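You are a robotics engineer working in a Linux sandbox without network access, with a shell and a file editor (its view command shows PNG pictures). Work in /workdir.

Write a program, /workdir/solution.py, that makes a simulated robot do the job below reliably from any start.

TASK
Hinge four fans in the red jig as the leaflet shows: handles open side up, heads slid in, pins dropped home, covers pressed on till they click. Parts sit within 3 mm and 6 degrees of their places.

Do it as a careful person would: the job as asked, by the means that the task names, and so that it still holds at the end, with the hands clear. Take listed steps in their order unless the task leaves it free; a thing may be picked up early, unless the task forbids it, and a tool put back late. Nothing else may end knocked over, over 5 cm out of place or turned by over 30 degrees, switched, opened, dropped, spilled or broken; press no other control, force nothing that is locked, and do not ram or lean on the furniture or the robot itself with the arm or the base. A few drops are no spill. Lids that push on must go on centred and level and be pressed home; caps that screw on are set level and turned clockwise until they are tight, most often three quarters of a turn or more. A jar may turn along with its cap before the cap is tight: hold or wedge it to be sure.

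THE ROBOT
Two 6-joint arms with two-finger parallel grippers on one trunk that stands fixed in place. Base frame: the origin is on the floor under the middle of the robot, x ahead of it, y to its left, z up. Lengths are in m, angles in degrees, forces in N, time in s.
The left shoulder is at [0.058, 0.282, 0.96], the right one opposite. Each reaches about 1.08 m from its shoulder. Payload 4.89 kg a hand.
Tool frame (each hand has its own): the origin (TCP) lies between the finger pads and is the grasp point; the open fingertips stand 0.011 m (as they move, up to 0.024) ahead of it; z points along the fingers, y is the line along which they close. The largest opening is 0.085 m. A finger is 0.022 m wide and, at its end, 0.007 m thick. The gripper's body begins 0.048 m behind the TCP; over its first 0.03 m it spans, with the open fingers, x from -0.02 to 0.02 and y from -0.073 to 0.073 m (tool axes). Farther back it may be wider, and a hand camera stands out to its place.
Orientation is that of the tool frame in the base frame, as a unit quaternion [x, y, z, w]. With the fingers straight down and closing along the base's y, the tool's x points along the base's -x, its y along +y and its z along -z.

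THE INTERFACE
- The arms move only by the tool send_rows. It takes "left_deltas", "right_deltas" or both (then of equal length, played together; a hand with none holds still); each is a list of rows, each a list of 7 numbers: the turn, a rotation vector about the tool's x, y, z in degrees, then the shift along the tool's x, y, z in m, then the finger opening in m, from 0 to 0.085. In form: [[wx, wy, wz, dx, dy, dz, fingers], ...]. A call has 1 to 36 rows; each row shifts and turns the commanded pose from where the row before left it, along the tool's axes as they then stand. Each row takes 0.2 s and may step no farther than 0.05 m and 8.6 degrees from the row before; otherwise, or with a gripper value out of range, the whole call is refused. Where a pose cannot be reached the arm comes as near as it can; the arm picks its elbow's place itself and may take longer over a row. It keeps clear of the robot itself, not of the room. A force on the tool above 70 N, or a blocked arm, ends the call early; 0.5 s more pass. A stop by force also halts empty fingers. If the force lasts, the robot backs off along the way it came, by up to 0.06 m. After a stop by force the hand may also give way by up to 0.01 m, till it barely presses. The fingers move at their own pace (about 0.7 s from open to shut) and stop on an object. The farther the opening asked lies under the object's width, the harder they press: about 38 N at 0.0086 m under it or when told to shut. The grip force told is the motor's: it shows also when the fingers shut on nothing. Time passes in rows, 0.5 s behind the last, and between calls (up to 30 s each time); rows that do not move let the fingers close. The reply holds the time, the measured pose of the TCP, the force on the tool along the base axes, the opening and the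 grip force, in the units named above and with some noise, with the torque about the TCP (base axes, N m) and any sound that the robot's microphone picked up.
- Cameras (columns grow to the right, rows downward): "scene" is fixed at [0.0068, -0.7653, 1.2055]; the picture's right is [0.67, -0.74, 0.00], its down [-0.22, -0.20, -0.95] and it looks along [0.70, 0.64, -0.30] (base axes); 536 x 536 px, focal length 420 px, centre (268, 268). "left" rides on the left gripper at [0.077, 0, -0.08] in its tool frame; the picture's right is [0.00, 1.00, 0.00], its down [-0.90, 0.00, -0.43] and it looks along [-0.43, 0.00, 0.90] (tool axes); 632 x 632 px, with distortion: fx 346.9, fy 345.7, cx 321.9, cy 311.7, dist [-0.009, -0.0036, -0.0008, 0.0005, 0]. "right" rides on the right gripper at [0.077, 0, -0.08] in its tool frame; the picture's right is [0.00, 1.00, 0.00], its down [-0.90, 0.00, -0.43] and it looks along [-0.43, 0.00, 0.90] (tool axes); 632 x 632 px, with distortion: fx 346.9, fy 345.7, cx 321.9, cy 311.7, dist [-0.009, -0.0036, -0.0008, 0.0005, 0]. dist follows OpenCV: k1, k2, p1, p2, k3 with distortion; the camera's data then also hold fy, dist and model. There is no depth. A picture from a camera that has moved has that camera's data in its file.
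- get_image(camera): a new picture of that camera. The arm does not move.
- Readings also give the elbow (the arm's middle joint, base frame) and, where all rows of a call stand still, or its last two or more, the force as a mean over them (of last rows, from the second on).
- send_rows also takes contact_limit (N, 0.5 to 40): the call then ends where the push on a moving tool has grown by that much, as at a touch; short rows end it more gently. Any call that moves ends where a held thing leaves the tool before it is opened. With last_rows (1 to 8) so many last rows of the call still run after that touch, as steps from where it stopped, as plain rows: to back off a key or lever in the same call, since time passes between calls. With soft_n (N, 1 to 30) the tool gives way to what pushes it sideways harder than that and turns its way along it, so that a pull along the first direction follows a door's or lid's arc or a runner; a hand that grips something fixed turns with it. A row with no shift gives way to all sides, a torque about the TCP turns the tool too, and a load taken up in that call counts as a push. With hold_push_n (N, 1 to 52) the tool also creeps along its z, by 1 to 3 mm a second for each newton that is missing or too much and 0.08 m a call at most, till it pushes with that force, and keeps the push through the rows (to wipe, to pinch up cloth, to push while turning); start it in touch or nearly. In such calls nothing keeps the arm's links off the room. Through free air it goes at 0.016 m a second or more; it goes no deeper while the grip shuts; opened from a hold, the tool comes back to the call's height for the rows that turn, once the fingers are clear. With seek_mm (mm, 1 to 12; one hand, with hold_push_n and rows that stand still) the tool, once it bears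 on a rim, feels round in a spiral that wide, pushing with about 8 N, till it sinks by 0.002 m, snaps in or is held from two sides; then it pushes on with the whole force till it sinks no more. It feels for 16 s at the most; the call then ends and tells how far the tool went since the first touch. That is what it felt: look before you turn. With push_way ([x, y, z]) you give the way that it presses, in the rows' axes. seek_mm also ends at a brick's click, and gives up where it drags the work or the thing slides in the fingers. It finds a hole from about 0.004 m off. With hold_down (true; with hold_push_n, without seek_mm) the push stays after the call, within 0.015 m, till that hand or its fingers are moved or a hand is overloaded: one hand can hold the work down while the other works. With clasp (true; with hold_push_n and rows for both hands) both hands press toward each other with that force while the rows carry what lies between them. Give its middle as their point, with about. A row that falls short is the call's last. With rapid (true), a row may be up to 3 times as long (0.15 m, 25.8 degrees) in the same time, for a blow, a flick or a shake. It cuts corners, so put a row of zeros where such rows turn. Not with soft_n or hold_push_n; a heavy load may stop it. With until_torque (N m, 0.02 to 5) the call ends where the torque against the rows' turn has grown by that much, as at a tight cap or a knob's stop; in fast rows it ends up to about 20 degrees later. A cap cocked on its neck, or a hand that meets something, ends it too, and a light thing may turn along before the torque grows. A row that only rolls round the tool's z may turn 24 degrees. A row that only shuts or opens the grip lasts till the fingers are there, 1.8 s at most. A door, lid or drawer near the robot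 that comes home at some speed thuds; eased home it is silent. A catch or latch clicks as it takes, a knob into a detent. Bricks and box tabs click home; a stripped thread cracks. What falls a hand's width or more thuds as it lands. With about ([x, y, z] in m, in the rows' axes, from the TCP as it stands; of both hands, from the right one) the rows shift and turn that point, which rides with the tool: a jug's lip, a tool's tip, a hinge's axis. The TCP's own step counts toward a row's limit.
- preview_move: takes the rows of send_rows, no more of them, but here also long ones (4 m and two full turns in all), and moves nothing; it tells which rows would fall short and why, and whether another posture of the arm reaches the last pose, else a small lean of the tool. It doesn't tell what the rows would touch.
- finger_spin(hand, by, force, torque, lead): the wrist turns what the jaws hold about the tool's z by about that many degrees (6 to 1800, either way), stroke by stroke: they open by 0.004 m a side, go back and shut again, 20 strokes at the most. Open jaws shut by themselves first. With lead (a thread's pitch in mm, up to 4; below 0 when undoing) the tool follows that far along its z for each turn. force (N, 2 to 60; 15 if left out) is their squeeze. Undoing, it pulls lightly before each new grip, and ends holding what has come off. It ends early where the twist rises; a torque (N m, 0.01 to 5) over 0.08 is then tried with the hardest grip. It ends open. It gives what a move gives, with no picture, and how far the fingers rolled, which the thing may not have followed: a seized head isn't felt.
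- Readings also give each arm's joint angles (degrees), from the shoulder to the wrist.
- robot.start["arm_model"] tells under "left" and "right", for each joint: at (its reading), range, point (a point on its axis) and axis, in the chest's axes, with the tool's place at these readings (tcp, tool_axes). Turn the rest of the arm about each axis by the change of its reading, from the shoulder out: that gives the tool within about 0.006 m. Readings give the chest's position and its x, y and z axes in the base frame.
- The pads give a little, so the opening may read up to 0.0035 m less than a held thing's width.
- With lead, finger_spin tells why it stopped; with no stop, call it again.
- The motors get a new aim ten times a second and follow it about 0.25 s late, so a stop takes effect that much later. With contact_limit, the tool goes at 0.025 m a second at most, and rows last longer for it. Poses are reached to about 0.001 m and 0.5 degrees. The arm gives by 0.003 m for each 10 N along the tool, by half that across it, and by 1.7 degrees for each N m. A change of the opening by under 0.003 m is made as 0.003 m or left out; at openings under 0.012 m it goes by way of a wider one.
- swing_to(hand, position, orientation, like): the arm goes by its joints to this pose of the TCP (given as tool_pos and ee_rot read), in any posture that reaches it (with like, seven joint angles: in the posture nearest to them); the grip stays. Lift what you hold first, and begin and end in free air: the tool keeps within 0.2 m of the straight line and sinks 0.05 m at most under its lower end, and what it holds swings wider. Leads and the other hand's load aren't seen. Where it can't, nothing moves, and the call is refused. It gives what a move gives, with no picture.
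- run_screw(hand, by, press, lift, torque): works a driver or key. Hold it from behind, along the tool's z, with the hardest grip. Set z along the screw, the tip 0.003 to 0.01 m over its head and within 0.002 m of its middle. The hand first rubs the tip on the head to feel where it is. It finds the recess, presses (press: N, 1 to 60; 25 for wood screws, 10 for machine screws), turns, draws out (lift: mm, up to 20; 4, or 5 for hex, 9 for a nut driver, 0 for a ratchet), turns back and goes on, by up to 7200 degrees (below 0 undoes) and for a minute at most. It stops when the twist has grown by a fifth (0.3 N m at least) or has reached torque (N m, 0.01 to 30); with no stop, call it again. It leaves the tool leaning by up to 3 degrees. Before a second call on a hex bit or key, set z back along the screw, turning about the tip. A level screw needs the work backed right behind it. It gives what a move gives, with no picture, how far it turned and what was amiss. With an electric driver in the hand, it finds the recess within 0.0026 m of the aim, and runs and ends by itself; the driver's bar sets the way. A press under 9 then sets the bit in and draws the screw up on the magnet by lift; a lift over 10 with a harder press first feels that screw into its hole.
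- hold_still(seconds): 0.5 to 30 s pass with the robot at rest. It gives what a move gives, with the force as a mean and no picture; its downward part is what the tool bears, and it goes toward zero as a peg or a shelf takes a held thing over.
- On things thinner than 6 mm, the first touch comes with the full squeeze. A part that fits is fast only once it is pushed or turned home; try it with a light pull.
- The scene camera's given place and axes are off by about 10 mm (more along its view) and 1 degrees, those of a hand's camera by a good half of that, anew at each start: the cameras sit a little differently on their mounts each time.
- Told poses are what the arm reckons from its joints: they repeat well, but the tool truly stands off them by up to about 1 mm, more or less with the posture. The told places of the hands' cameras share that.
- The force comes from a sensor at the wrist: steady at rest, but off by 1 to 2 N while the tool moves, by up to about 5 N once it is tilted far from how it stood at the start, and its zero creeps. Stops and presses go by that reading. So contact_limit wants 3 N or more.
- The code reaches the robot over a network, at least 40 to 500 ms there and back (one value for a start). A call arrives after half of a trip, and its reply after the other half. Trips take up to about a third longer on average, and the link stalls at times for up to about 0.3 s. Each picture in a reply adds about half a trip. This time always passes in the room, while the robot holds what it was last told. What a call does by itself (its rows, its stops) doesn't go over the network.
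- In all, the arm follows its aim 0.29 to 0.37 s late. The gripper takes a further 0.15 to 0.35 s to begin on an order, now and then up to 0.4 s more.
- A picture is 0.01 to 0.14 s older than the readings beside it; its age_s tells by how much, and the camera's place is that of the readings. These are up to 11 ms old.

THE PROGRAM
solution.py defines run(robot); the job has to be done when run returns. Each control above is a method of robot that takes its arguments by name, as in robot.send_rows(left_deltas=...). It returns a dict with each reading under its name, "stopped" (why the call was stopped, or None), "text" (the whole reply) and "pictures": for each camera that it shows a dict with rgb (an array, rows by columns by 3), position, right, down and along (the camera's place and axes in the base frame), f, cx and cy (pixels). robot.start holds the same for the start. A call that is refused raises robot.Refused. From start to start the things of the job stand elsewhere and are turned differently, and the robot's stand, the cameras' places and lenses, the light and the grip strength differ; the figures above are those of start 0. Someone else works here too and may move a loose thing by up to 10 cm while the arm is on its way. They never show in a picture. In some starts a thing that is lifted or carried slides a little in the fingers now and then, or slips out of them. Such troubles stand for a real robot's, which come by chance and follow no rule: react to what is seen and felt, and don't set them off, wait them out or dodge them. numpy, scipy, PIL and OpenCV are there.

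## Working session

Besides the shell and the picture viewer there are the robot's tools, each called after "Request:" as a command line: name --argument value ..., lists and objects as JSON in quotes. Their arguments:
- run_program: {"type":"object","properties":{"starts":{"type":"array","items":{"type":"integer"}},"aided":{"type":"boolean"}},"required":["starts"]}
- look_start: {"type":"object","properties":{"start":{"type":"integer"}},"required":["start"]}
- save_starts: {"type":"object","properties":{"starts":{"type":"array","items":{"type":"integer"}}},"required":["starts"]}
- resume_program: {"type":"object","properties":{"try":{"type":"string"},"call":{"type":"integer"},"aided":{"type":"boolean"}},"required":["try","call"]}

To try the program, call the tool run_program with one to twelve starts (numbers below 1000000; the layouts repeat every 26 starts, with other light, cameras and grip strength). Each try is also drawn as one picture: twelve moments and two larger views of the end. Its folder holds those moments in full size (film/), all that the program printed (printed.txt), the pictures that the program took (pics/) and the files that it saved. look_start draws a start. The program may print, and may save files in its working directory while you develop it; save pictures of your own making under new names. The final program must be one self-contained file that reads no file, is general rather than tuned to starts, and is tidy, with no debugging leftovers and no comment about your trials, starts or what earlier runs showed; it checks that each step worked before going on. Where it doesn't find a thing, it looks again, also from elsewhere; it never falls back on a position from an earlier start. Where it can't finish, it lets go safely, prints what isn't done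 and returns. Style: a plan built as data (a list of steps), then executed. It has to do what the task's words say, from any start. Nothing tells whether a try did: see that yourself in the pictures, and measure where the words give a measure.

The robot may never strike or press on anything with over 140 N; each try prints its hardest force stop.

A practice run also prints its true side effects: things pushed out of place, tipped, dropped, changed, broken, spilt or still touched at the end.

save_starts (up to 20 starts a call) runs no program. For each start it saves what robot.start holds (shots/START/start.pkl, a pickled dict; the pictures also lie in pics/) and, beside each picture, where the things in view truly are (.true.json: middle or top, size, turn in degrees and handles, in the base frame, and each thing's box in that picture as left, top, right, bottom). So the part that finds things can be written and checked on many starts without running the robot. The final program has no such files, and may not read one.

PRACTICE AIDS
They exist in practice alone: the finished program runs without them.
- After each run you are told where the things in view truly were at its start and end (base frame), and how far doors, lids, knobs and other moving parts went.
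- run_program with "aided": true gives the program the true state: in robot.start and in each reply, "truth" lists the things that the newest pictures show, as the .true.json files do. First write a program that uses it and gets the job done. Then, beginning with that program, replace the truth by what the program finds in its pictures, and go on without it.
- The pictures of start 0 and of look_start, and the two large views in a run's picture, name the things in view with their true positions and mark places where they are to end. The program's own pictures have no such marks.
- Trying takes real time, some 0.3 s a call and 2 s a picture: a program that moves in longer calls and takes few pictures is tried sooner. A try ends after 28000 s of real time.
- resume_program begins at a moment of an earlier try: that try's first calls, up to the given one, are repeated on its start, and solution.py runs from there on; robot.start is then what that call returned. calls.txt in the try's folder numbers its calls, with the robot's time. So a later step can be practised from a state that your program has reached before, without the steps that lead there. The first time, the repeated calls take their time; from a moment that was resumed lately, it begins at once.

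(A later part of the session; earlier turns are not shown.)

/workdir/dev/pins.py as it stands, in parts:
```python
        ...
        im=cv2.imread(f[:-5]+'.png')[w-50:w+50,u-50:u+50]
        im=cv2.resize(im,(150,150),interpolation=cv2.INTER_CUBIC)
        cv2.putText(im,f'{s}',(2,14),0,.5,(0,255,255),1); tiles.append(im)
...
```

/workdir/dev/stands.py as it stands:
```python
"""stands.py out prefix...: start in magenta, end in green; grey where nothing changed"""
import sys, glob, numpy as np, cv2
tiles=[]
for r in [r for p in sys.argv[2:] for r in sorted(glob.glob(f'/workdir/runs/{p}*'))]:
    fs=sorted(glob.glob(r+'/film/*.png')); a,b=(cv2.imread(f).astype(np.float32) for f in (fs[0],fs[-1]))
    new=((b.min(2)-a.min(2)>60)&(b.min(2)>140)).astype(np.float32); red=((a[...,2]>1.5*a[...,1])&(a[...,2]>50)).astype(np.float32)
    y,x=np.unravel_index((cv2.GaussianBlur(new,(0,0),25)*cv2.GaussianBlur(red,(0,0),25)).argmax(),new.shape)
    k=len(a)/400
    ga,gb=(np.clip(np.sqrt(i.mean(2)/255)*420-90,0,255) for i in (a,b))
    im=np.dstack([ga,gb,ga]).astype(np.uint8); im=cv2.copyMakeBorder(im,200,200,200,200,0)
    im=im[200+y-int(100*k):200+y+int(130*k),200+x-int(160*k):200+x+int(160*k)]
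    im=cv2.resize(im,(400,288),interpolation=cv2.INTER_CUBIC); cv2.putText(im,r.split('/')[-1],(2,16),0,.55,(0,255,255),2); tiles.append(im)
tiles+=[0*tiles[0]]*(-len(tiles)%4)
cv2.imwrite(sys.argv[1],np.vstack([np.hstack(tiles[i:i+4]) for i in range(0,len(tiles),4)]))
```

View /workdir/dev/stands_044.png

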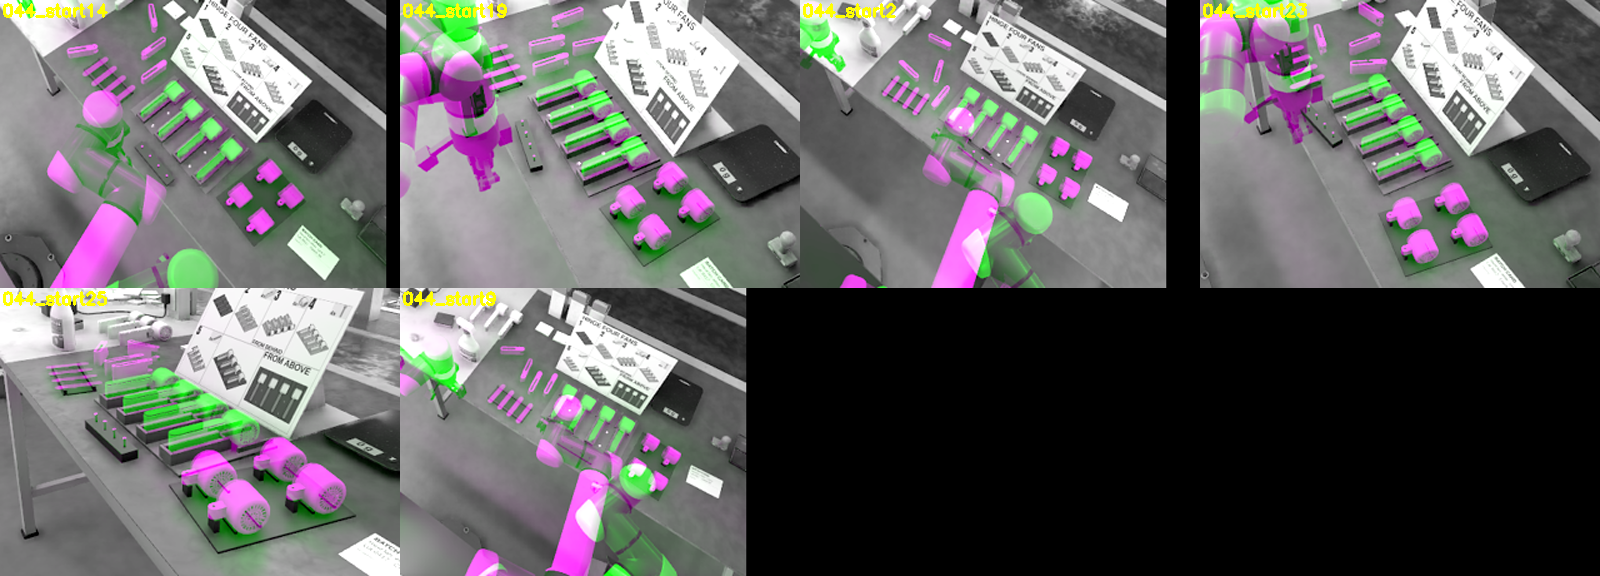

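Request:
run_program --starts '[94,95,96,97,98,99,100,101,102,103,104,105]'

```text
start 94: the program ran to its end; ended at 761 s after 348 calls; force stops 0; side effects: none; picture: runs/045_start94/film.png
truly, at the start (base frame, m): open fan handle middle [0.797, 0.015, 0.779], turned -2.0 degrees; loose fan head middle [0.628, -0.488, 0.792], turned 4.0 degrees; hinge pin middle [0.573, -0.187, 0.78], turned -87.0 degrees; open fan handle middle [0.783, 0.087, 0.779], turned 7.0 degrees; loose fan head middle [0.753, -0.478, 0.792], turned 4.0 degrees; hinge pin middle [0.575, -0.227, 0.78], turned -87.0 degrees; open fan handle middle [0.642, 0.253, 0.779], turned 152.0 degrees; loose fan head middle [0.635, -0.578, 0.792], turned 4.0 degrees; hinge pin middle [0.577, -0.267, 0.78], turned -87.0 degrees; open fan handle middle [0.936, 0.137, 0.779], turned -58.0 degrees; loose fan head middle [0.76, -0.568, 0.792], turned 4.0 degrees; hinge pin middle [0.58, -0.307, 0.78], turned -87.0 degrees; grey handle cover middle [0.629, 0.02, 0.774], turned 6.0 degrees; grey handle cover middle [0.624, 0.071, 0.774], turned 6.0 degrees; grey handle cover middle [0.619, 0.122, 0.774], turned 6.0 degrees; grey handle cover middle [0.614, 0.172, 0.774], turned 5.0 degrees
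truly, at the end (base frame, m): open fan handle middle [0.709, -0.356, 0.794], turned 0.0 degrees; loose fan head middle [0.786, -0.18, 0.794], turned -1.0 degrees; open fan handle middle [0.709, -0.265, 0.794], turned 0.0 degrees; loose fan head middle [0.786, -0.09, 0.794], turned 0.0 degrees; open fan handle middle [0.709, -0.175, 0.794], turned 0.0 degrees; loose fan head middle [0.786, -0.359, 0.794], turned 1.0 degrees; open fan handle middle [0.709, -0.085, 0.794], turned 0.0 degrees; loose fan head middle [0.786, -0.27, 0.794], turned 0.0 degrees; grey handle cover middle [0.709, -0.356, 0.814], turned 0.0 degrees; grey handle cover middle [0.709, -0.265, 0.814], turned 0.0 degrees; grey handle cover middle [0.709, -0.175, 0.814], turned 0.0 degrees; grey handle cover middle [0.709, -0.085, 0.814], turned 1.0 degrees; spray bottle trigger middle [0.72, 0.437, 0.985], turned to -0.0 degrees (shut 0.0, open 20.0); spray bottle middle [0.72, 0.4, 0.895], turned -90.0 degrees; pin block middle [0.577, -0.247, 0.769], turned -87.0 degrees; head rest middle [0.695, -0.528, 0.772], turned -86.0 degrees
truly, parts that move: spray bottle trigger turns from 0 (shut) to 20 (open) degrees: -0 at the start, -0 to -0 on the way, -0 at the end; kitchen scale tare button slides from 0 (shut) to 2 (open) mm: -0 at the start, -0 to -0 on the way, -0 at the end

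start 95: the program ran to its end; ended at 778 s after 350 calls; force stops 0; side effects: none; picture: runs/045_start95/film.png
truly, at the start (base frame, m): open fan handle middle [0.85, 0.105, 0.779], turned 169.0 degrees; loose fan head middle [0.765, -0.387, 0.792], turned 9.0 degrees; hinge pin middle [0.638, -0.012, 0.78], turned -81.0 degrees; open fan handle middle [0.764, 0.34, 0.779], turned -166.0 degrees; loose fan head middle [0.889, -0.368, 0.792], turned 9.0 degrees; hinge pin middle [0.644, -0.051, 0.78], turned -81.0 degrees; open fan handle middle [0.887, 0.19, 0.779], turned -27.0 degrees; loose fan head middle [0.779, -0.476, 0.792], turned 9.0 degrees; hinge pin middle [0.65, -0.091, 0.78], turned -81.0 degrees; open fan handle middle [0.967, 0.349, 0.779], turned -17.0 degrees; loose fan head middle [0.903, -0.456, 0.792], turned 9.0 degrees; hinge pin middle [0.656, -0.13, 0.78], turned -81.0 degrees; grey handle cover middle [0.692, 0.111, 0.774], turned -4.0 degrees; grey handle cover middle [0.696, 0.161, 0.774], turned -4.0 degrees; grey handle cover middle [0.699, 0.212, 0.774], turned -4.0 degrees; grey handle cover middle [0.703, 0.263, 0.774], turned -5.0 degrees
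truly, at the end (base frame, m): open fan handle middle [0.759, -0.255, 0.794], turned 0.0 degrees; loose fan head middle [0.836, -0.08, 0.794], turned 0.0 degrees; open fan handle middle [0.759, -0.075, 0.794], turned 0.0 degrees; loose fan head middle [0.836, 0.01, 0.794], turned 1.0 degrees; open fan handle middle [0.759, -0.165, 0.794], turned 0.0 degrees; loose fan head middle [0.836, -0.26, 0.794], turned 0.0 degrees; open fan handle middle [0.759, 0.014, 0.794], turned 0.0 degrees; loose fan head middle [0.836, -0.17, 0.794], turned -1.0 degrees; grey handle cover middle [0.759, -0.255, 0.814], turned 0.0 degrees; grey handle cover middle [0.759, -0.165, 0.814], turned 0.0 degrees; grey handle cover middle [0.759, -0.075, 0.814], turned 0.0 degrees; grey handle cover middle [0.759, 0.014, 0.814], turned 0.0 degrees; spray bottle trigger middle [0.77, 0.536, 0.985], turned to -0.0 degrees (shut 0.0, open 20.0); spray bottle middle [0.77, 0.5, 0.895], turned -90.0 degrees
truly, parts that move: kitchen scale tare button slides from 0 (shut) to 2 (open) mm: -0 at the start, -0 to -0 on the way, -0 at the end; spray bottle trigger turns from 0 (shut) to 20 (open) degrees: -0 at the start, -0 to -0 on the way, -0 at the end

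start 96: the program ran to its end; ended at 769 s after 349 calls; force stops 0; side effects: none; picture: runs/045_start96/film.png
truly, at the start (base frame, m): open fan handle middle [0.77, 0.043, 0.779], turned -180.0 degrees; loose fan head middle [0.617, -0.498, 0.792], turned -3.0 degrees; hinge pin middle [0.574, -0.182, 0.78], turned -80.0 degrees; open fan handle middle [0.73, 0.151, 0.779], turned 59.0 degrees; loose fan head middle [0.742, -0.504, 0.792], turned -3.0 degrees; hinge pin middle [0.581, -0.221, 0.78], turned -80.0 degrees; open fan handle middle [0.909, 0.252, 0.779], turned 152.0 degrees; loose fan head middle [0.613, -0.588, 0.792], turned -3.0 degrees; hinge pin middle [0.587, -0.261, 0.78], turned -80.0 degrees; open fan handle middle [0.898, 0.171, 0.779], turned -3.0 degrees; loose fan head middle [0.738, -0.594, 0.792], turned -3.0 degrees; hinge pin middle [0.594, -0.3, 0.78], turned -80.0 degrees; grey handle cover middle [0.616, 0.011, 0.774], turned -2.0 degrees; grey handle cover middle [0.617, 0.062, 0.774], turned -1.0 degrees; grey handle cover middle [0.618, 0.113, 0.774], turned -1.0 degrees; grey handle cover middle [0.62, 0.164, 0.774], turned -3.0 degrees
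truly, at the end (base frame, m): open fan handle middle [0.709, -0.355, 0.794], turned 0.0 degrees; loose fan head middle [0.786, -0.179, 0.794], turned 0.0 degrees; open fan handle middle [0.709, -0.265, 0.794], turned 0.0 degrees; loose fan head middle [0.786, -0.089, 0.794], turned 0.0 degrees; open fan handle middle [0.709, -0.085, 0.794], turned 0.0 degrees; loose fan head middle [0.786, -0.36, 0.794], turned 0.0 degrees; hinge pin middle [0.755, -0.175, 0.797], turned -83.0 degrees; open fan handle middle [0.709, -0.175, 0.794], turned 0.0 degrees; loose fan head middle [0.786, -0.27, 0.794], turned 0.0 degrees; grey handle cover middle [0.709, -0.355, 0.814], turned 0.0 degrees; grey handle cover middle [0.709, -0.265, 0.814], turned 1.0 degrees; grey handle cover middle [0.709, -0.175, 0.814], turned 1.0 degrees; grey handle cover middle [0.709, -0.085, 0.814], turned 0.0 degrees; spray bottle middle [0.72, 0.4, 0.895], turned -90.0 degrees; pin block middle [0.584, -0.241, 0.769], turned -80.0 degrees; head rest middle [0.679, -0.546, 0.772], turned -93.0 degrees
truly, parts that move: spray bottle trigger turns from 0 (shut) to 20 (open) degrees: -0 at the start, -0 to -0 on the way, -0 at the end; kitchen scale tare button slides from 0 (shut) to 2 (open) mm: -0 at the start, -0 to -0 on the way, -0 at the end

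start 97: the program ran to its end; ended at 927 s after 373 calls; force stops 0; side effects: none; picture: runs/045_start97/film.png
truly, at the start (base frame, m): open fan handle middle [0.851, 0.139, 0.779], turned 0.0 degrees; loose fan head middle [0.801, -0.378, 0.792], turned 6.0 degrees; hinge pin middle [0.685, -0.042, 0.78], turned -99.0 degrees; open fan handle middle [0.993, 0.161, 0.779], turned -8.0 degrees; loose fan head middle [0.925, -0.366, 0.792], turned 6.0 degrees; hinge pin middle [0.679, -0.081, 0.78], turned -99.0 degrees; open fan handle middle [0.878, 0.224, 0.779], turned -7.0 degrees; loose fan head middle [0.81, -0.468, 0.792], turned 6.0 degrees; hinge pin middle [0.674, -0.121, 0.78], turned -99.0 degrees; open fan handle middle [0.991, 0.313, 0.779], turned -175.0 degrees; loose fan head middle [0.934, -0.455, 0.792], turned 6.0 degrees; hinge pin middle [0.668, -0.16, 0.78], turned -99.0 degrees; grey handle cover middle [0.711, 0.129, 0.774], turned -1.0 degrees; grey handle cover middle [0.712, 0.18, 0.774], turned -1.0 degrees; grey handle cover middle [0.714, 0.231, 0.774], turned -1.0 degrees; grey handle cover middle [0.715, 0.282, 0.774], turned -2.0 degrees
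truly, at the end (base frame, m): open fan handle middle [0.809, -0.255, 0.794], turned 0.0 degrees; loose fan head middle [0.886, -0.08, 0.794], turned 0.0 degrees; open fan handle middle [0.809, -0.075, 0.794], turned 0.0 degrees; loose fan head middle [0.887, 0.01, 0.794], turned -1.0 degrees; open fan handle middle [0.809, -0.165, 0.794], turned 0.0 degrees; loose fan head middle [0.886, -0.26, 0.794], turned 0.0 degrees; open fan handle middle [0.81, 0.015, 0.794], turned 0.0 degrees; loose fan head middle [0.886, -0.17, 0.794], turned 0.0 degrees; grey handle cover middle [0.809, -0.255, 0.814], turned 1.0 degrees; grey handle cover middle [0.809, -0.165, 0.814], turned 0.0 degrees; grey handle cover middle [0.809, -0.075, 0.814], turned 0.0 degrees; grey handle cover middle [0.81, 0.015, 0.814], turned -1.0 degrees
truly, parts that move: kitchen scale tare button slides from 0 (shut) to 2 (open) mm: -0 at the start, -0 to -0 on the way, -0 at the end; spray bottle trigger turns from 0 (shut) to 20 (open) degrees: -0 at the start, -0 to -0 on the way, -0 at the end; fan head turns from 0 (shut) to 80 (open) degrees: -0 at the start, -0 to -0 on the way, -0 at the end; carton flap turns from 0 (shut) to 150 (open) degrees: 100 at the start, 100 to 100 on the way, 100 at the end
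Trouble at mount Cover -45.0: the cover does not lie in its seat

start 98: the program ran to its end; ended at 784 s after 365 calls; force stops 0; side effects: none; picture: runs/045_start98/film.png
truly, at the start (base frame, m): open fan handle middle [0.895, 0.041, 0.779], turned -5.0 degrees; loose fan head middle [0.708, -0.471, 0.792], turned 3.0 degrees; hinge pin middle [0.696, -0.123, 0.78], turned -90.0 degrees; open fan handle middle [0.993, 0.128, 0.779], turned -21.0 degrees; loose fan head middle [0.832, -0.465, 0.792], turned 3.0 degrees; hinge pin middle [0.696, -0.163, 0.78], turned -90.0 degrees; open fan handle middle [0.916, 0.236, 0.779], turned 90.0 degrees; loose fan head middle [0.712, -0.561, 0.792], turned 3.0 degrees; hinge pin middle [0.696, -0.203, 0.78], turned -90.0 degrees; open fan handle middle [0.853, 0.18, 0.779], turned 82.0 degrees; loose fan head middle [0.837, -0.555, 0.792], turned 3.0 degrees; hinge pin middle [0.696, -0.243, 0.78], turned -90.0 degrees; grey handle cover middle [0.744, 0.033, 0.774], turned -7.0 degrees; grey handle cover middle [0.75, 0.083, 0.774], turned -6.0 degrees; grey handle cover middle [0.757, 0.134, 0.774], turned -7.0 degrees; grey handle cover middle [0.763, 0.185, 0.774], turned -8.0 degrees
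truly, at the end (base frame, m): open fan handle middle [0.809, -0.355, 0.794], turned 0.0 degrees; loose fan head middle [0.886, -0.18, 0.794], turned 0.0 degrees; open fan handle middle [0.809, -0.175, 0.794], turned 0.0 degrees; loose fan head middle [0.886, -0.09, 0.794], turned 0.0 degrees; open fan handle middle [0.809, -0.086, 0.794], turned 0.0 degrees; open fan handle middle [0.809, -0.265, 0.794], turned 1.0 degrees; loose fan head middle [0.886, -0.27, 0.794], turned -1.0 degrees; grey handle cover middle [0.809, -0.355, 0.814], turned 1.0 degrees; grey handle cover middle [0.809, -0.265, 0.814], turned 1.0 degrees; grey handle cover middle [0.809, -0.175, 0.814], turned -1.0 degrees; grey handle cover middle [0.809, -0.086, 0.814], turned 0.0 degrees; spray bottle middle [0.82, 0.4, 0.895], turned -90.0 degrees
truly, parts that move: kitchen scale tare button slides from 0 (shut) to 2 (open) mm: -0 at the start, -0 to -0 on the way, -0 at the end; spray bottle trigger turns from 0 (shut) to 20 (open) degrees: -0 at the start, -0 to -0 on the way, -0 at the end
Trouble at mount Handle 135.0: the handle is not where it was

start 99: the program ran to its end; ended at 768 s after 363 calls; force stops 0; side effects: none; picture: runs/045_start99/film.png
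truly, at the start (base frame, m): open fan handle middle [0.956, 0.194, 0.779], turned -156.0 degrees; loose fan head middle [0.733, -0.49, 0.792], turned -6.0 degrees; hinge pin middle [0.629, -0.245, 0.78], turned -79.0 degrees; open fan handle middle [0.861, 0.028, 0.779], turned -43.0 degrees; loose fan head middle [0.858, -0.503, 0.792], turned -6.0 degrees; hinge pin middle [0.636, -0.285, 0.78], turned -79.0 degrees; open fan handle middle [0.905, 0.109, 0.779], turned 6.0 degrees; loose fan head middle [0.724, -0.58, 0.792], turned -6.0 degrees; hinge pin middle [0.644, -0.324, 0.78], turned -79.0 degrees; open fan handle middle [0.799, 0.209, 0.779], turned 117.0 degrees; loose fan head middle [0.848, -0.593, 0.792], turned -6.0 degrees; hinge pin middle [0.652, -0.363, 0.78], turned -79.0 degrees; grey handle cover middle [0.691, 0.033, 0.774], turned 6.0 degrees; grey handle cover middle [0.685, 0.084, 0.774], turned 7.0 degrees; grey handle cover middle [0.68, 0.134, 0.774], turned 7.0 degrees; grey handle cover middle [0.674, 0.185, 0.774], turned 5.0 degrees
truly, at the end (base frame, m): open fan handle middle [0.759, -0.085, 0.794], turned 0.0 degrees; loose fan head middle [0.836, -0.089, 0.794], turned -1.0 degrees; open fan handle middle [0.759, -0.355, 0.794], turned 0.0 degrees; loose fan head middle [0.836, -0.18, 0.794], turned -1.0 degrees; open fan handle middle [0.759, -0.265, 0.794], turned 0.0 degrees; loose fan head middle [0.836, -0.36, 0.794], turned 0.0 degrees; open fan handle middle [0.759, -0.175, 0.794], turned 0.0 degrees; loose fan head middle [0.836, -0.27, 0.794], turned 0.0 degrees; grey handle cover middle [0.759, -0.355, 0.814], turned 0.0 degrees; grey handle cover middle [0.759, -0.265, 0.814], turned 0.0 degrees; grey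 handle cover middle [0.759, -0.175, 0.814], turned 0.0 degrees; grey handle cover middle [0.759, -0.085, 0.814], turned 0.0 degrees; spray bottle middle [0.77, 0.4, 0.895], turned -90.0 degrees; pin block middle [0.64, -0.304, 0.769], turned -79.0 degrees
truly, parts that move: spray bottle trigger turns from 0 (shut) to 20 (open) degrees: -0 at the start, -0 to -0 on the way, -0 at the end; kitchen scale tare button slides from 0 (shut) to 2 (open) mm: -0 at the start, -0 to -0 on the way, -0 at the end

start 100: the program ran to its end; ended at 774 s after 360 calls; force stops 0; side effects: none; picture: runs/045_start100/film.png
truly, at the start (base frame, m): open fan handle middle [0.924, 0.106, 0.779], turned -6.0 degrees; loose fan head middle [0.776, -0.396, 0.792], turned 0.0 degrees; hinge pin middle [0.686, -0.003, 0.78], turned -91.0 degrees; open fan handle middle [0.901, 0.175, 0.779], turned -4.0 degrees; loose fan head middle [0.901, -0.396, 0.792], turned 0.0 degrees; hinge pin middle [0.685, -0.043, 0.78], turned -91.0 degrees; open fan handle middle [0.747, 0.362, 0.779], turned 103.0 degrees; loose fan head middle [0.776, -0.486, 0.792], turned 0.0 degrees; hinge pin middle [0.685, -0.083, 0.78], turned -91.0 degrees; open fan handle middle [0.977, 0.277, 0.779], turned -92.0 degrees; loose fan head middle [0.901, -0.486, 0.792], turned 0.0 degrees; hinge pin middle [0.685, -0.123, 0.78], turned -91.0 degrees; grey handle cover middle [0.735, 0.109, 0.774], turned 0.0 degrees; grey handle cover middle [0.735, 0.16, 0.774], turned 0.0 degrees; grey handle cover middle [0.735, 0.211, 0.774], turned 0.0 degrees; grey handle cover middle [0.735, 0.262, 0.774], turned -1.0 degrees
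truly, at the end (base frame, m): open fan handle middle [0.808, -0.255, 0.794], turned 0.0 degrees; loose fan head middle [0.886, -0.08, 0.794], turned 0.0 degrees; open fan handle middle [0.809, -0.165, 0.794], turned 0.0 degrees; loose fan head middle [0.886, 0.01, 0.794], turned 0.0 degrees; open fan handle middle [0.809, -0.075, 0.794], turned 0.0 degrees; loose fan head middle [0.887, -0.26, 0.794], turned 0.0 degrees; open fan handle middle [0.809, 0.015, 0.794], turned 0.0 degrees; loose fan head middle [0.886, -0.169, 0.794], turned 0.0 degrees; grey handle cover middle [0.808, -0.255, 0.814], turned -1.0 degrees; grey handle cover middle [0.809, -0.165, 0.814], turned 1.0 degrees; grey handle cover middle [0.809, -0.075, 0.814], turned 0.0 degrees; grey handle cover middle [0.809, 0.015, 0.814], turned 0.0 degrees; spray bottle trigger middle [0.82, 0.536, 0.985], turned to -0.0 degrees (shut 0.0, open 20.0); spray bottle middle [0.82, 0.5, 0.895], turned -90.0 degrees
truly, parts that move: spray bottle trigger turns from 0 (shut) to 20 (open) degrees: -0 at the start, -0 to -0 on the way, -0 at the end; fan head turns from 0 (shut) to 80 (open) degrees: -0 at the start, -0 to -0 on the way, -0 at the end

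start 101: the program ran to its end; ended at 776 s after 362 calls; force stops 0; side effects: none; picture: runs/045_start101/film.png
truly, at the start (base frame, m): open fan handle middle [0.865, 0.013, 0.779], turned -21.0 degrees; loose fan head middle [0.699, -0.488, 0.792], turned -7.0 degrees; hinge pin middle [0.632, -0.072, 0.78], turned -80.0 degrees; open fan handle middle [0.784, 0.196, 0.779], turned -102.0 degrees; loose fan head middle [0.823, -0.504, 0.792], turned -7.0 degrees; hinge pin middle [0.64, -0.111, 0.78], turned -80.0 degrees; open fan handle middle [0.904, 0.113, 0.779], turned 4.0 degrees; loose fan head middle [0.688, -0.578, 0.792], turned -7.0 degrees; hinge pin middle [0.647, -0.151, 0.78], turned -80.0 degrees; open fan handle middle [0.994, 0.243, 0.779], turned -73.0 degrees; loose fan head middle [0.812, -0.593, 0.792], turned -7.0 degrees; hinge pin middle [0.654, -0.19, 0.78], turned -80.0 degrees; grey handle cover middle [0.673, 0.039, 0.774], turned 2.0 degrees; grey handle cover middle [0.672, 0.09, 0.774], turned 2.0 degrees; grey handle cover middle [0.67, 0.141, 0.774], turned 2.0 degrees; grey handle cover middle [0.669, 0.192, 0.774], turned 1.0 degrees
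truly, at the end (base frame, m): open fan handle middle [0.759, -0.355, 0.794], turned 0.0 degrees; loose fan head middle [0.836, -0.18, 0.794], turned 0.0 degrees; open fan handle middle [0.759, -0.265, 0.794], turned 0.0 degrees; loose fan head middle [0.836, -0.09, 0.794], turned 1.0 degrees; open fan handle middle [0.759, -0.176, 0.794], turned 0.0 degrees; loose fan head middle [0.836, -0.36, 0.794], turned 0.0 degrees; open fan handle middle [0.759, -0.085, 0.794], turned 0.0 degrees; loose fan head middle [0.836, -0.27, 0.794], turned 0.0 degrees; grey handle cover middle [0.759, -0.355, 0.814], turned 0.0 degrees; grey handle cover middle [0.759, -0.265, 0.814], turned -1.0 degrees; grey handle cover middle [0.759, -0.176, 0.814], turned 0.0 degrees; grey handle cover middle [0.759, -0.085, 0.814], turned 0.0 degrees; spray bottle trigger middle [0.77, 0.436, 0.985], turned to -0.0 degrees (shut 0.0, open 20.0); spray bottle middle [0.77, 0.4, 0.895], turned -90.0 degrees
truly, parts that move: kitchen scale tare button slides from 0 (shut) to 2 (open) mm: -0 at the start, -0 to -0 on the way, -0 at the end; spray bottle trigger turns from 0 (shut) to 20 (open) degrees: -0 at the start, -0 to -0 on the way, -0 at the end; carton flap turns from 0 (shut) to 150 (open) degrees: 100 at the start, 100 to 100 on the way, 100 at the end

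start 102: the program ran to its end; ended at 856 s after 360 calls; force stops 0; side effects: none; picture: runs/045_start102/film.png
truly, at the start (base frame, m): open fan handle middle [0.847, -0.003, 0.779], turned 0.0 degrees; loose fan head middle [0.772, -0.489, 0.792], turned 4.0 degrees; hinge pin middle [0.657, -0.18, 0.78], turned -94.0 degrees; open fan handle middle [0.826, 0.043, 0.779], turned -1.0 degrees; loose fan head middle [0.897, -0.48, 0.792], turned 4.0 degrees; hinge pin middle [0.654, -0.22, 0.78], turned -94.0 degrees; open fan handle middle [0.917, 0.107, 0.779], turned 1.0 degrees; loose fan head middle [0.779, -0.579, 0.792], turned 4.0 degrees; hinge pin middle [0.652, -0.26, 0.78], turned -94.0 degrees; open fan handle middle [0.949, 0.147, 0.779], turned -177.0 degrees; loose fan head middle [0.903, -0.57, 0.792], turned 4.0 degrees; hinge pin middle [0.649, -0.299, 0.78], turned -94.0 degrees; grey handle cover middle [0.671, 0.016, 0.774], turned -1.0 degrees; grey handle cover middle [0.672, 0.067, 0.774], turned -1.0 degrees; grey handle cover middle [0.673, 0.118, 0.774], turned -1.0 degrees; grey handle cover middle [0.674, 0.169, 0.774], turned -2.0 degrees
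truly, at the end (base frame, m): open fan handle middle [0.759, -0.355, 0.794], turned 0.0 degrees; loose fan head middle [0.836, -0.18, 0.794], turned 0.0 degrees; open fan handle middle [0.759, -0.266, 0.794], turned 0.0 degrees; loose fan head middle [0.836, -0.09, 0.794], turned 0.0 degrees; open fan handle middle [0.759, -0.175, 0.794], turned 0.0 degrees; loose fan head middle [0.836, -0.269, 0.794], turned 0.0 degrees; open fan handle middle [0.759, -0.085, 0.794], turned 0.0 degrees; loose fan head middle [0.836, -0.36, 0.794], turned 1.0 degrees; grey handle cover middle [0.759, -0.355, 0.814], turned 0.0 degrees; grey handle cover middle [0.759, -0.266, 0.814], turned 0.0 degrees; grey handle cover middle [0.759, -0.175, 0.814], turned 1.0 degrees; grey handle cover middle [0.759, -0.085, 0.814], turned 0.0 degrees; spray bottle middle [0.77, 0.4, 0.895], turned -90.0 degrees; pin block middle [0.653, -0.24, 0.769], turned -94.0 degrees
truly, parts that move: kitchen scale tare button slides from 0 (shut) to 2 (open) mm: -0 at the start, -0 to -0 on the way, -0 at the end; spray bottle trigger turns from 0 (shut) to 20 (open) degrees: -0 at the start, -0 to -0 on the way, -0 at the end

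start 103: the program ran to its end; ended at 955 s after 421 calls; force stops 0; side effects: none; picture: runs/045_start103/film.png
truly, at the start (base frame, m): open fan handle middle [0.937, 0.298, 0.779], turned -68.0 degrees; loose fan head middle [0.707, -0.363, 0.792], turned -8.0 degrees; hinge pin middle [0.643, -0.075, 0.78], turned -88.0 degrees; open fan handle middle [0.839, 0.164, 0.779], turned 2.0 degrees; loose fan head middle [0.831, -0.381, 0.792], turned -8.0 degrees; hinge pin middle [0.645, -0.115, 0.78], turned -88.0 degrees; open fan handle middle [0.838, 0.21, 0.779], turned 2.0 degrees; loose fan head middle [0.695, -0.452, 0.792], turned -8.0 degrees; hinge pin middle [0.646, -0.155, 0.78], turned -88.0 degrees; open fan handle middle [0.825, 0.336, 0.779], turned 56.0 degrees; loose fan head middle [0.818, -0.47, 0.792], turned -8.0 degrees; hinge pin middle [0.648, -0.195, 0.78], turned -88.0 degrees; grey handle cover middle [0.684, 0.135, 0.774], turned -9.0 degrees; grey handle cover middle [0.692, 0.185, 0.774], turned -9.0 degrees; grey handle cover middle [0.7, 0.236, 0.774], turned -9.0 degrees; grey handle cover middle [0.708, 0.286, 0.774], turned -10.0 degrees
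truly, at the end (base frame, m): open fan handle middle [0.759, 0.015, 0.794], turned 0.0 degrees; loose fan head middle [0.836, -0.08, 0.794], turned 0.0 degrees; open fan handle middle [0.759, -0.255, 0.794], turned 0.0 degrees; loose fan head middle [0.836, 0.01, 0.794], turned 0.0 degrees; open fan handle middle [0.759, -0.165, 0.794], turned 0.0 degrees; loose fan head middle [0.836, -0.26, 0.794], turned -1.0 degrees; open fan handle middle [0.759, -0.075, 0.794], turned 0.0 degrees; loose fan head middle [0.836, -0.17, 0.794], turned 0.0 degrees; grey handle cover middle [0.759, -0.255, 0.814], turned 1.0 degrees; grey handle cover middle [0.759, -0.165, 0.814], turned -1.0 degrees; grey handle cover middle [0.759, -0.075, 0.814], turned -1.0 degrees; grey handle cover middle [0.759, 0.015, 0.814], turned 0.0 degrees; spray bottle trigger middle [0.77, 0.536, 0.985], turned to -0.0 degrees (shut 0.0, open 20.0); spray bottle middle [0.77, 0.5, 0.895], turned -90.0 degrees
truly, parts that move: kitchen scale tare button slides from 0 (shut) to 2 (open) mm: -0 at the start, -0 to -0 on the way, -0 at the end; spray bottle trigger turns from 0 (shut) to 20 (open) degrees: -0 at the start, -0 to -0 on the way, -0 at the end; carton flap turns from 0 (shut) to 150 (open) degrees: 100 at the start, 100 to 100 on the way, 100 at the end
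Trouble at mount Handle -135.0: the handle is not where it was
Trouble at mount Pin -135.0: the right arm was held up: stopped in row 12 (right hand): the held thing left the tool; the commanded pose is now the measured one

start 104: the program ran to its end; ended at 957 s after 415 calls; force stops 0; side effects: none; picture: runs/045_start104/film.png
truly, at the start (base frame, m): open fan handle middle [0.908, 0.061, 0.779], turned 168.0 degrees; loose fan head middle [0.781, -0.412, 0.792], turned -2.0 degrees; hinge pin middle [0.685, -0.184, 0.78], turned -80.0 degrees; open fan handle middle [0.914, 0.118, 0.779], turned 0.0 degrees; loose fan head middle [0.906, -0.418, 0.792], turned -2.0 degrees; hinge pin middle [0.691, -0.224, 0.78], turned -80.0 degrees; open fan handle middle [1.023, 0.201, 0.779], turned 62.0 degrees; loose fan head middle [0.778, -0.502, 0.792], turned -2.0 degrees; hinge pin middle [0.698, -0.263, 0.78], turned -80.0 degrees; open fan handle middle [0.918, 0.305, 0.779], turned 175.0 degrees; loose fan head middle [0.902, -0.508, 0.792], turned -2.0 degrees; hinge pin middle [0.705, -0.303, 0.78], turned -80.0 degrees; grey handle cover middle [0.739, 0.076, 0.774], turned 2.0 degrees; grey handle cover middle [0.738, 0.127, 0.774], turned 2.0 degrees; grey handle cover middle [0.736, 0.178, 0.774], turned 2.0 degrees; grey handle cover middle [0.735, 0.229, 0.774], turned 1.0 degrees
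truly, at the end (base frame, m): open fan handle middle [0.809, -0.305, 0.794], turned 0.0 degrees; loose fan head middle [0.886, -0.13, 0.794], turned -1.0 degrees; open fan handle middle [0.809, -0.215, 0.794], turned 0.0 degrees; loose fan head middle [0.886, -0.04, 0.794], turned 0.0 degrees; open fan handle middle [0.809, -0.125, 0.794], turned 0.0 degrees; loose fan head middle [0.886, -0.31, 0.794], turned 0.0 degrees; open fan handle middle [0.809, -0.036, 0.794], turned 0.0 degrees; loose fan head middle [0.886, -0.219, 0.794], turned 0.0 degrees; grey handle cover middle [0.809, -0.305, 0.814], turned 0.0 degrees; grey handle cover middle [0.809, -0.215, 0.814], turned 1.0 degrees; grey handle cover middle [0.809, -0.125, 0.814], turned 0.0 degrees; grey handle cover middle [0.809, -0.036, 0.814], turned 0.0 degrees; spray bottle middle [0.82, 0.45, 0.895], turned -90.0 degrees
truly, parts that move: kitchen scale tare button slides from 0 (shut) to 2 (open) mm: -0 at the start, -0 to -0 on the way, -0 at the end; spray bottle trigger turns from 0 (shut) to 20 (open) degrees: -0 at the start, -0 to -0 on the way, -0 at the end; carton flap turns from 0 (shut) to 150 (open) degrees: 100 at the start, 100 to 100 on the way, 100 at the end
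Trouble at mount Handle 45.0: the left arm was held up: stopped in row 36 (left hand): the held thing left the tool; the commanded pose is now the measured one
Trouble at mount Handle 135.0: the left arm was held up: stopped in row 27 (left hand): the held thing left the tool; the commanded pose is now the measured one
Trouble at mount Head 135.0: the head did not come up with the hand

start 105: the program ran to its end; ended at 851 s after 373 calls; force stops 0; side effects: none; picture: runs/045_start105/film.png
truly, at the start (base frame, m): open fan handle middle [0.911, 0.05, 0.779], turned 0.0 degrees; loose fan head middle [0.819, -0.448, 0.792], turned 12.0 degrees; hinge pin middle [0.689, -0.178, 0.78], turned -100.0 degrees; open fan handle middle [0.877, 0.112, 0.779], turned 29.0 degrees; loose fan head middle [0.941, -0.422, 0.792], turned 12.0 degrees; hinge pin middle [0.682, -0.217, 0.78], turned -100.0 degrees; open fan handle middle [1.063, 0.175, 0.779], turned -111.0 degrees; loose fan head middle [0.838, -0.536, 0.792], turned 12.0 degrees; hinge pin middle [0.675, -0.257, 0.78], turned -100.0 degrees; open fan handle middle [0.926, 0.266, 0.779], turned -121.0 degrees; loose fan head middle [0.96, -0.51, 0.792], turned 12.0 degrees; hinge pin middle [0.668, -0.296, 0.78], turned -100.0 degrees; grey handle cover middle [0.733, 0.069, 0.774], turned 1.0 degrees; grey handle cover middle [0.732, 0.12, 0.774], turned 1.0 degrees; grey handle cover middle [0.731, 0.171, 0.774], turned 1.0 degrees; grey handle cover middle [0.731, 0.222, 0.774], turned 0.0 degrees
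truly, at the end (base frame, m): open fan handle middle [0.809, -0.305, 0.794], turned 0.0 degrees; loose fan head middle [0.886, -0.129, 0.794], turned 0.0 degrees; open fan handle middle [0.808, -0.215, 0.794], turned 0.0 degrees; loose fan head middle [0.886, -0.04, 0.794], turned 0.0 degrees; open fan handle middle [0.809, -0.035, 0.794], turned 0.0 degrees; loose fan head middle [0.886, -0.309, 0.794], turned 0.0 degrees; open fan handle middle [0.809, -0.125, 0.794], turned 0.0 degrees; loose fan head middle [0.886, -0.22, 0.794], turned 0.0 degrees; grey handle cover middle [0.809, -0.305, 0.814], turned 0.0 degrees; grey handle cover middle [0.808, -0.215, 0.814], turned -1.0 degrees; grey handle cover middle [0.809, -0.125, 0.814], turned 1.0 degrees; grey handle cover middle [0.809, -0.035, 0.814], turned 0.0 degrees; spray bottle middle [0.82, 0.45, 0.895], turned -90.0 degrees
truly, parts that move: kitchen scale tare button slides from 0 (shut) to 2 (open) mm: -0 at the start, -0 to -0 on the way, -0 at the end; spray bottle trigger turns from 0 (shut) to 20 (open) degrees: -0 at the start, -0 to -0 on the way, -0 at the end
```

```bash
cd /workdir; sed -e 's/^jig = .*/jig = {94:(.709,-.22),95:(.759,-.12),96:(.709,-.22),97:(.809,-.12),98:(.809,-.22),99:(.759,-.22),100:(.809,-.12),101:(.759,-.22),102:(.759,-.22),103:(.759,-.12),104:(.809,-.17),105:(.809,-.17)}/' -e 's/041/045/g' -e 's/(150,150)/(110,110)/' dev/pins.py > dev/pins45.py; python3 dev/pins45.py; python3 dev/stands.py dev/stands_045.png 045; for r in runs/045_*; do cmp -s $r/solution.py solution.py || echo "differs: $r"; done; grep -l "Not done" runs/045_*/printed.txt; cp $(ls runs/045_start98/film/*.png | tail -1) dev/end_045_98.png
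```

```text
(no output)
```

View /workdir/dev/pins_045.png

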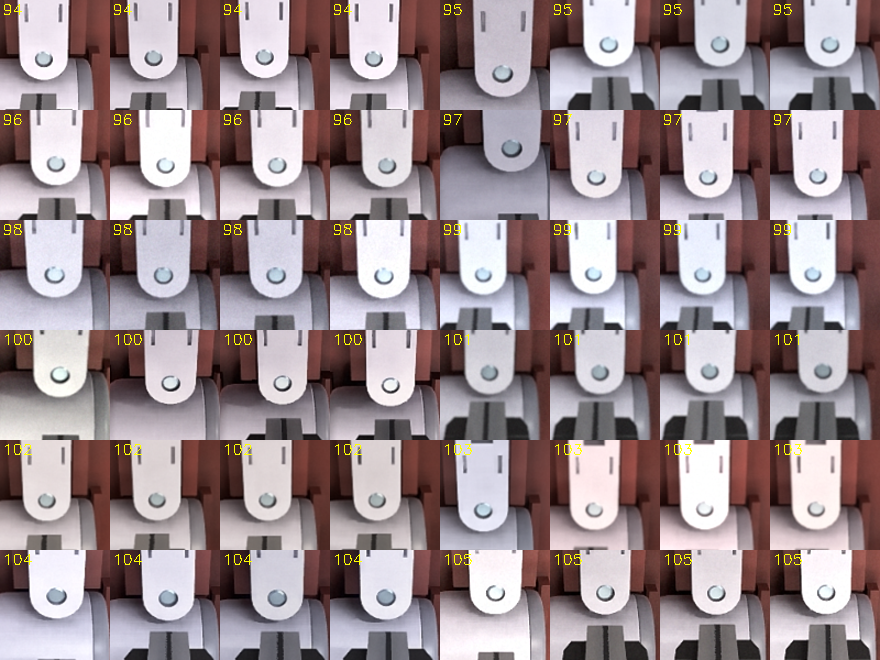

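View /workdir/dev/stands_045.png

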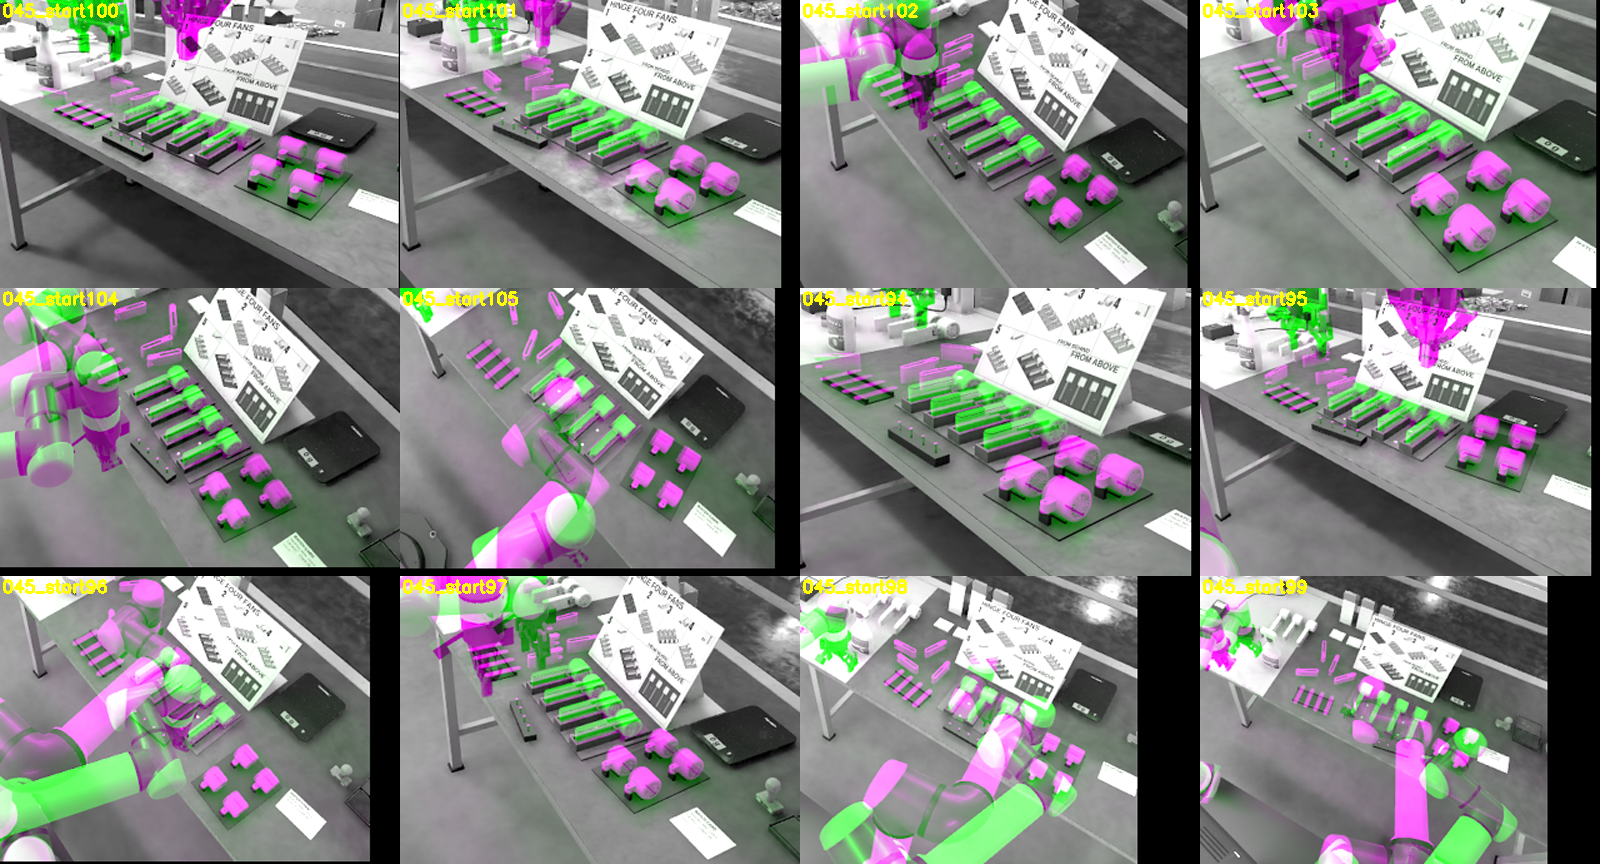

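View /workdir/dev/end_045_98.png

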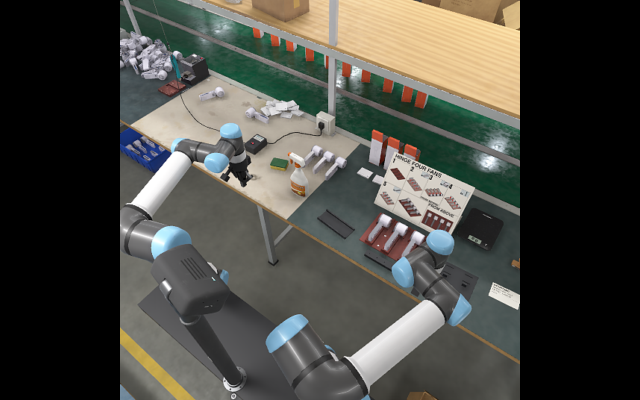

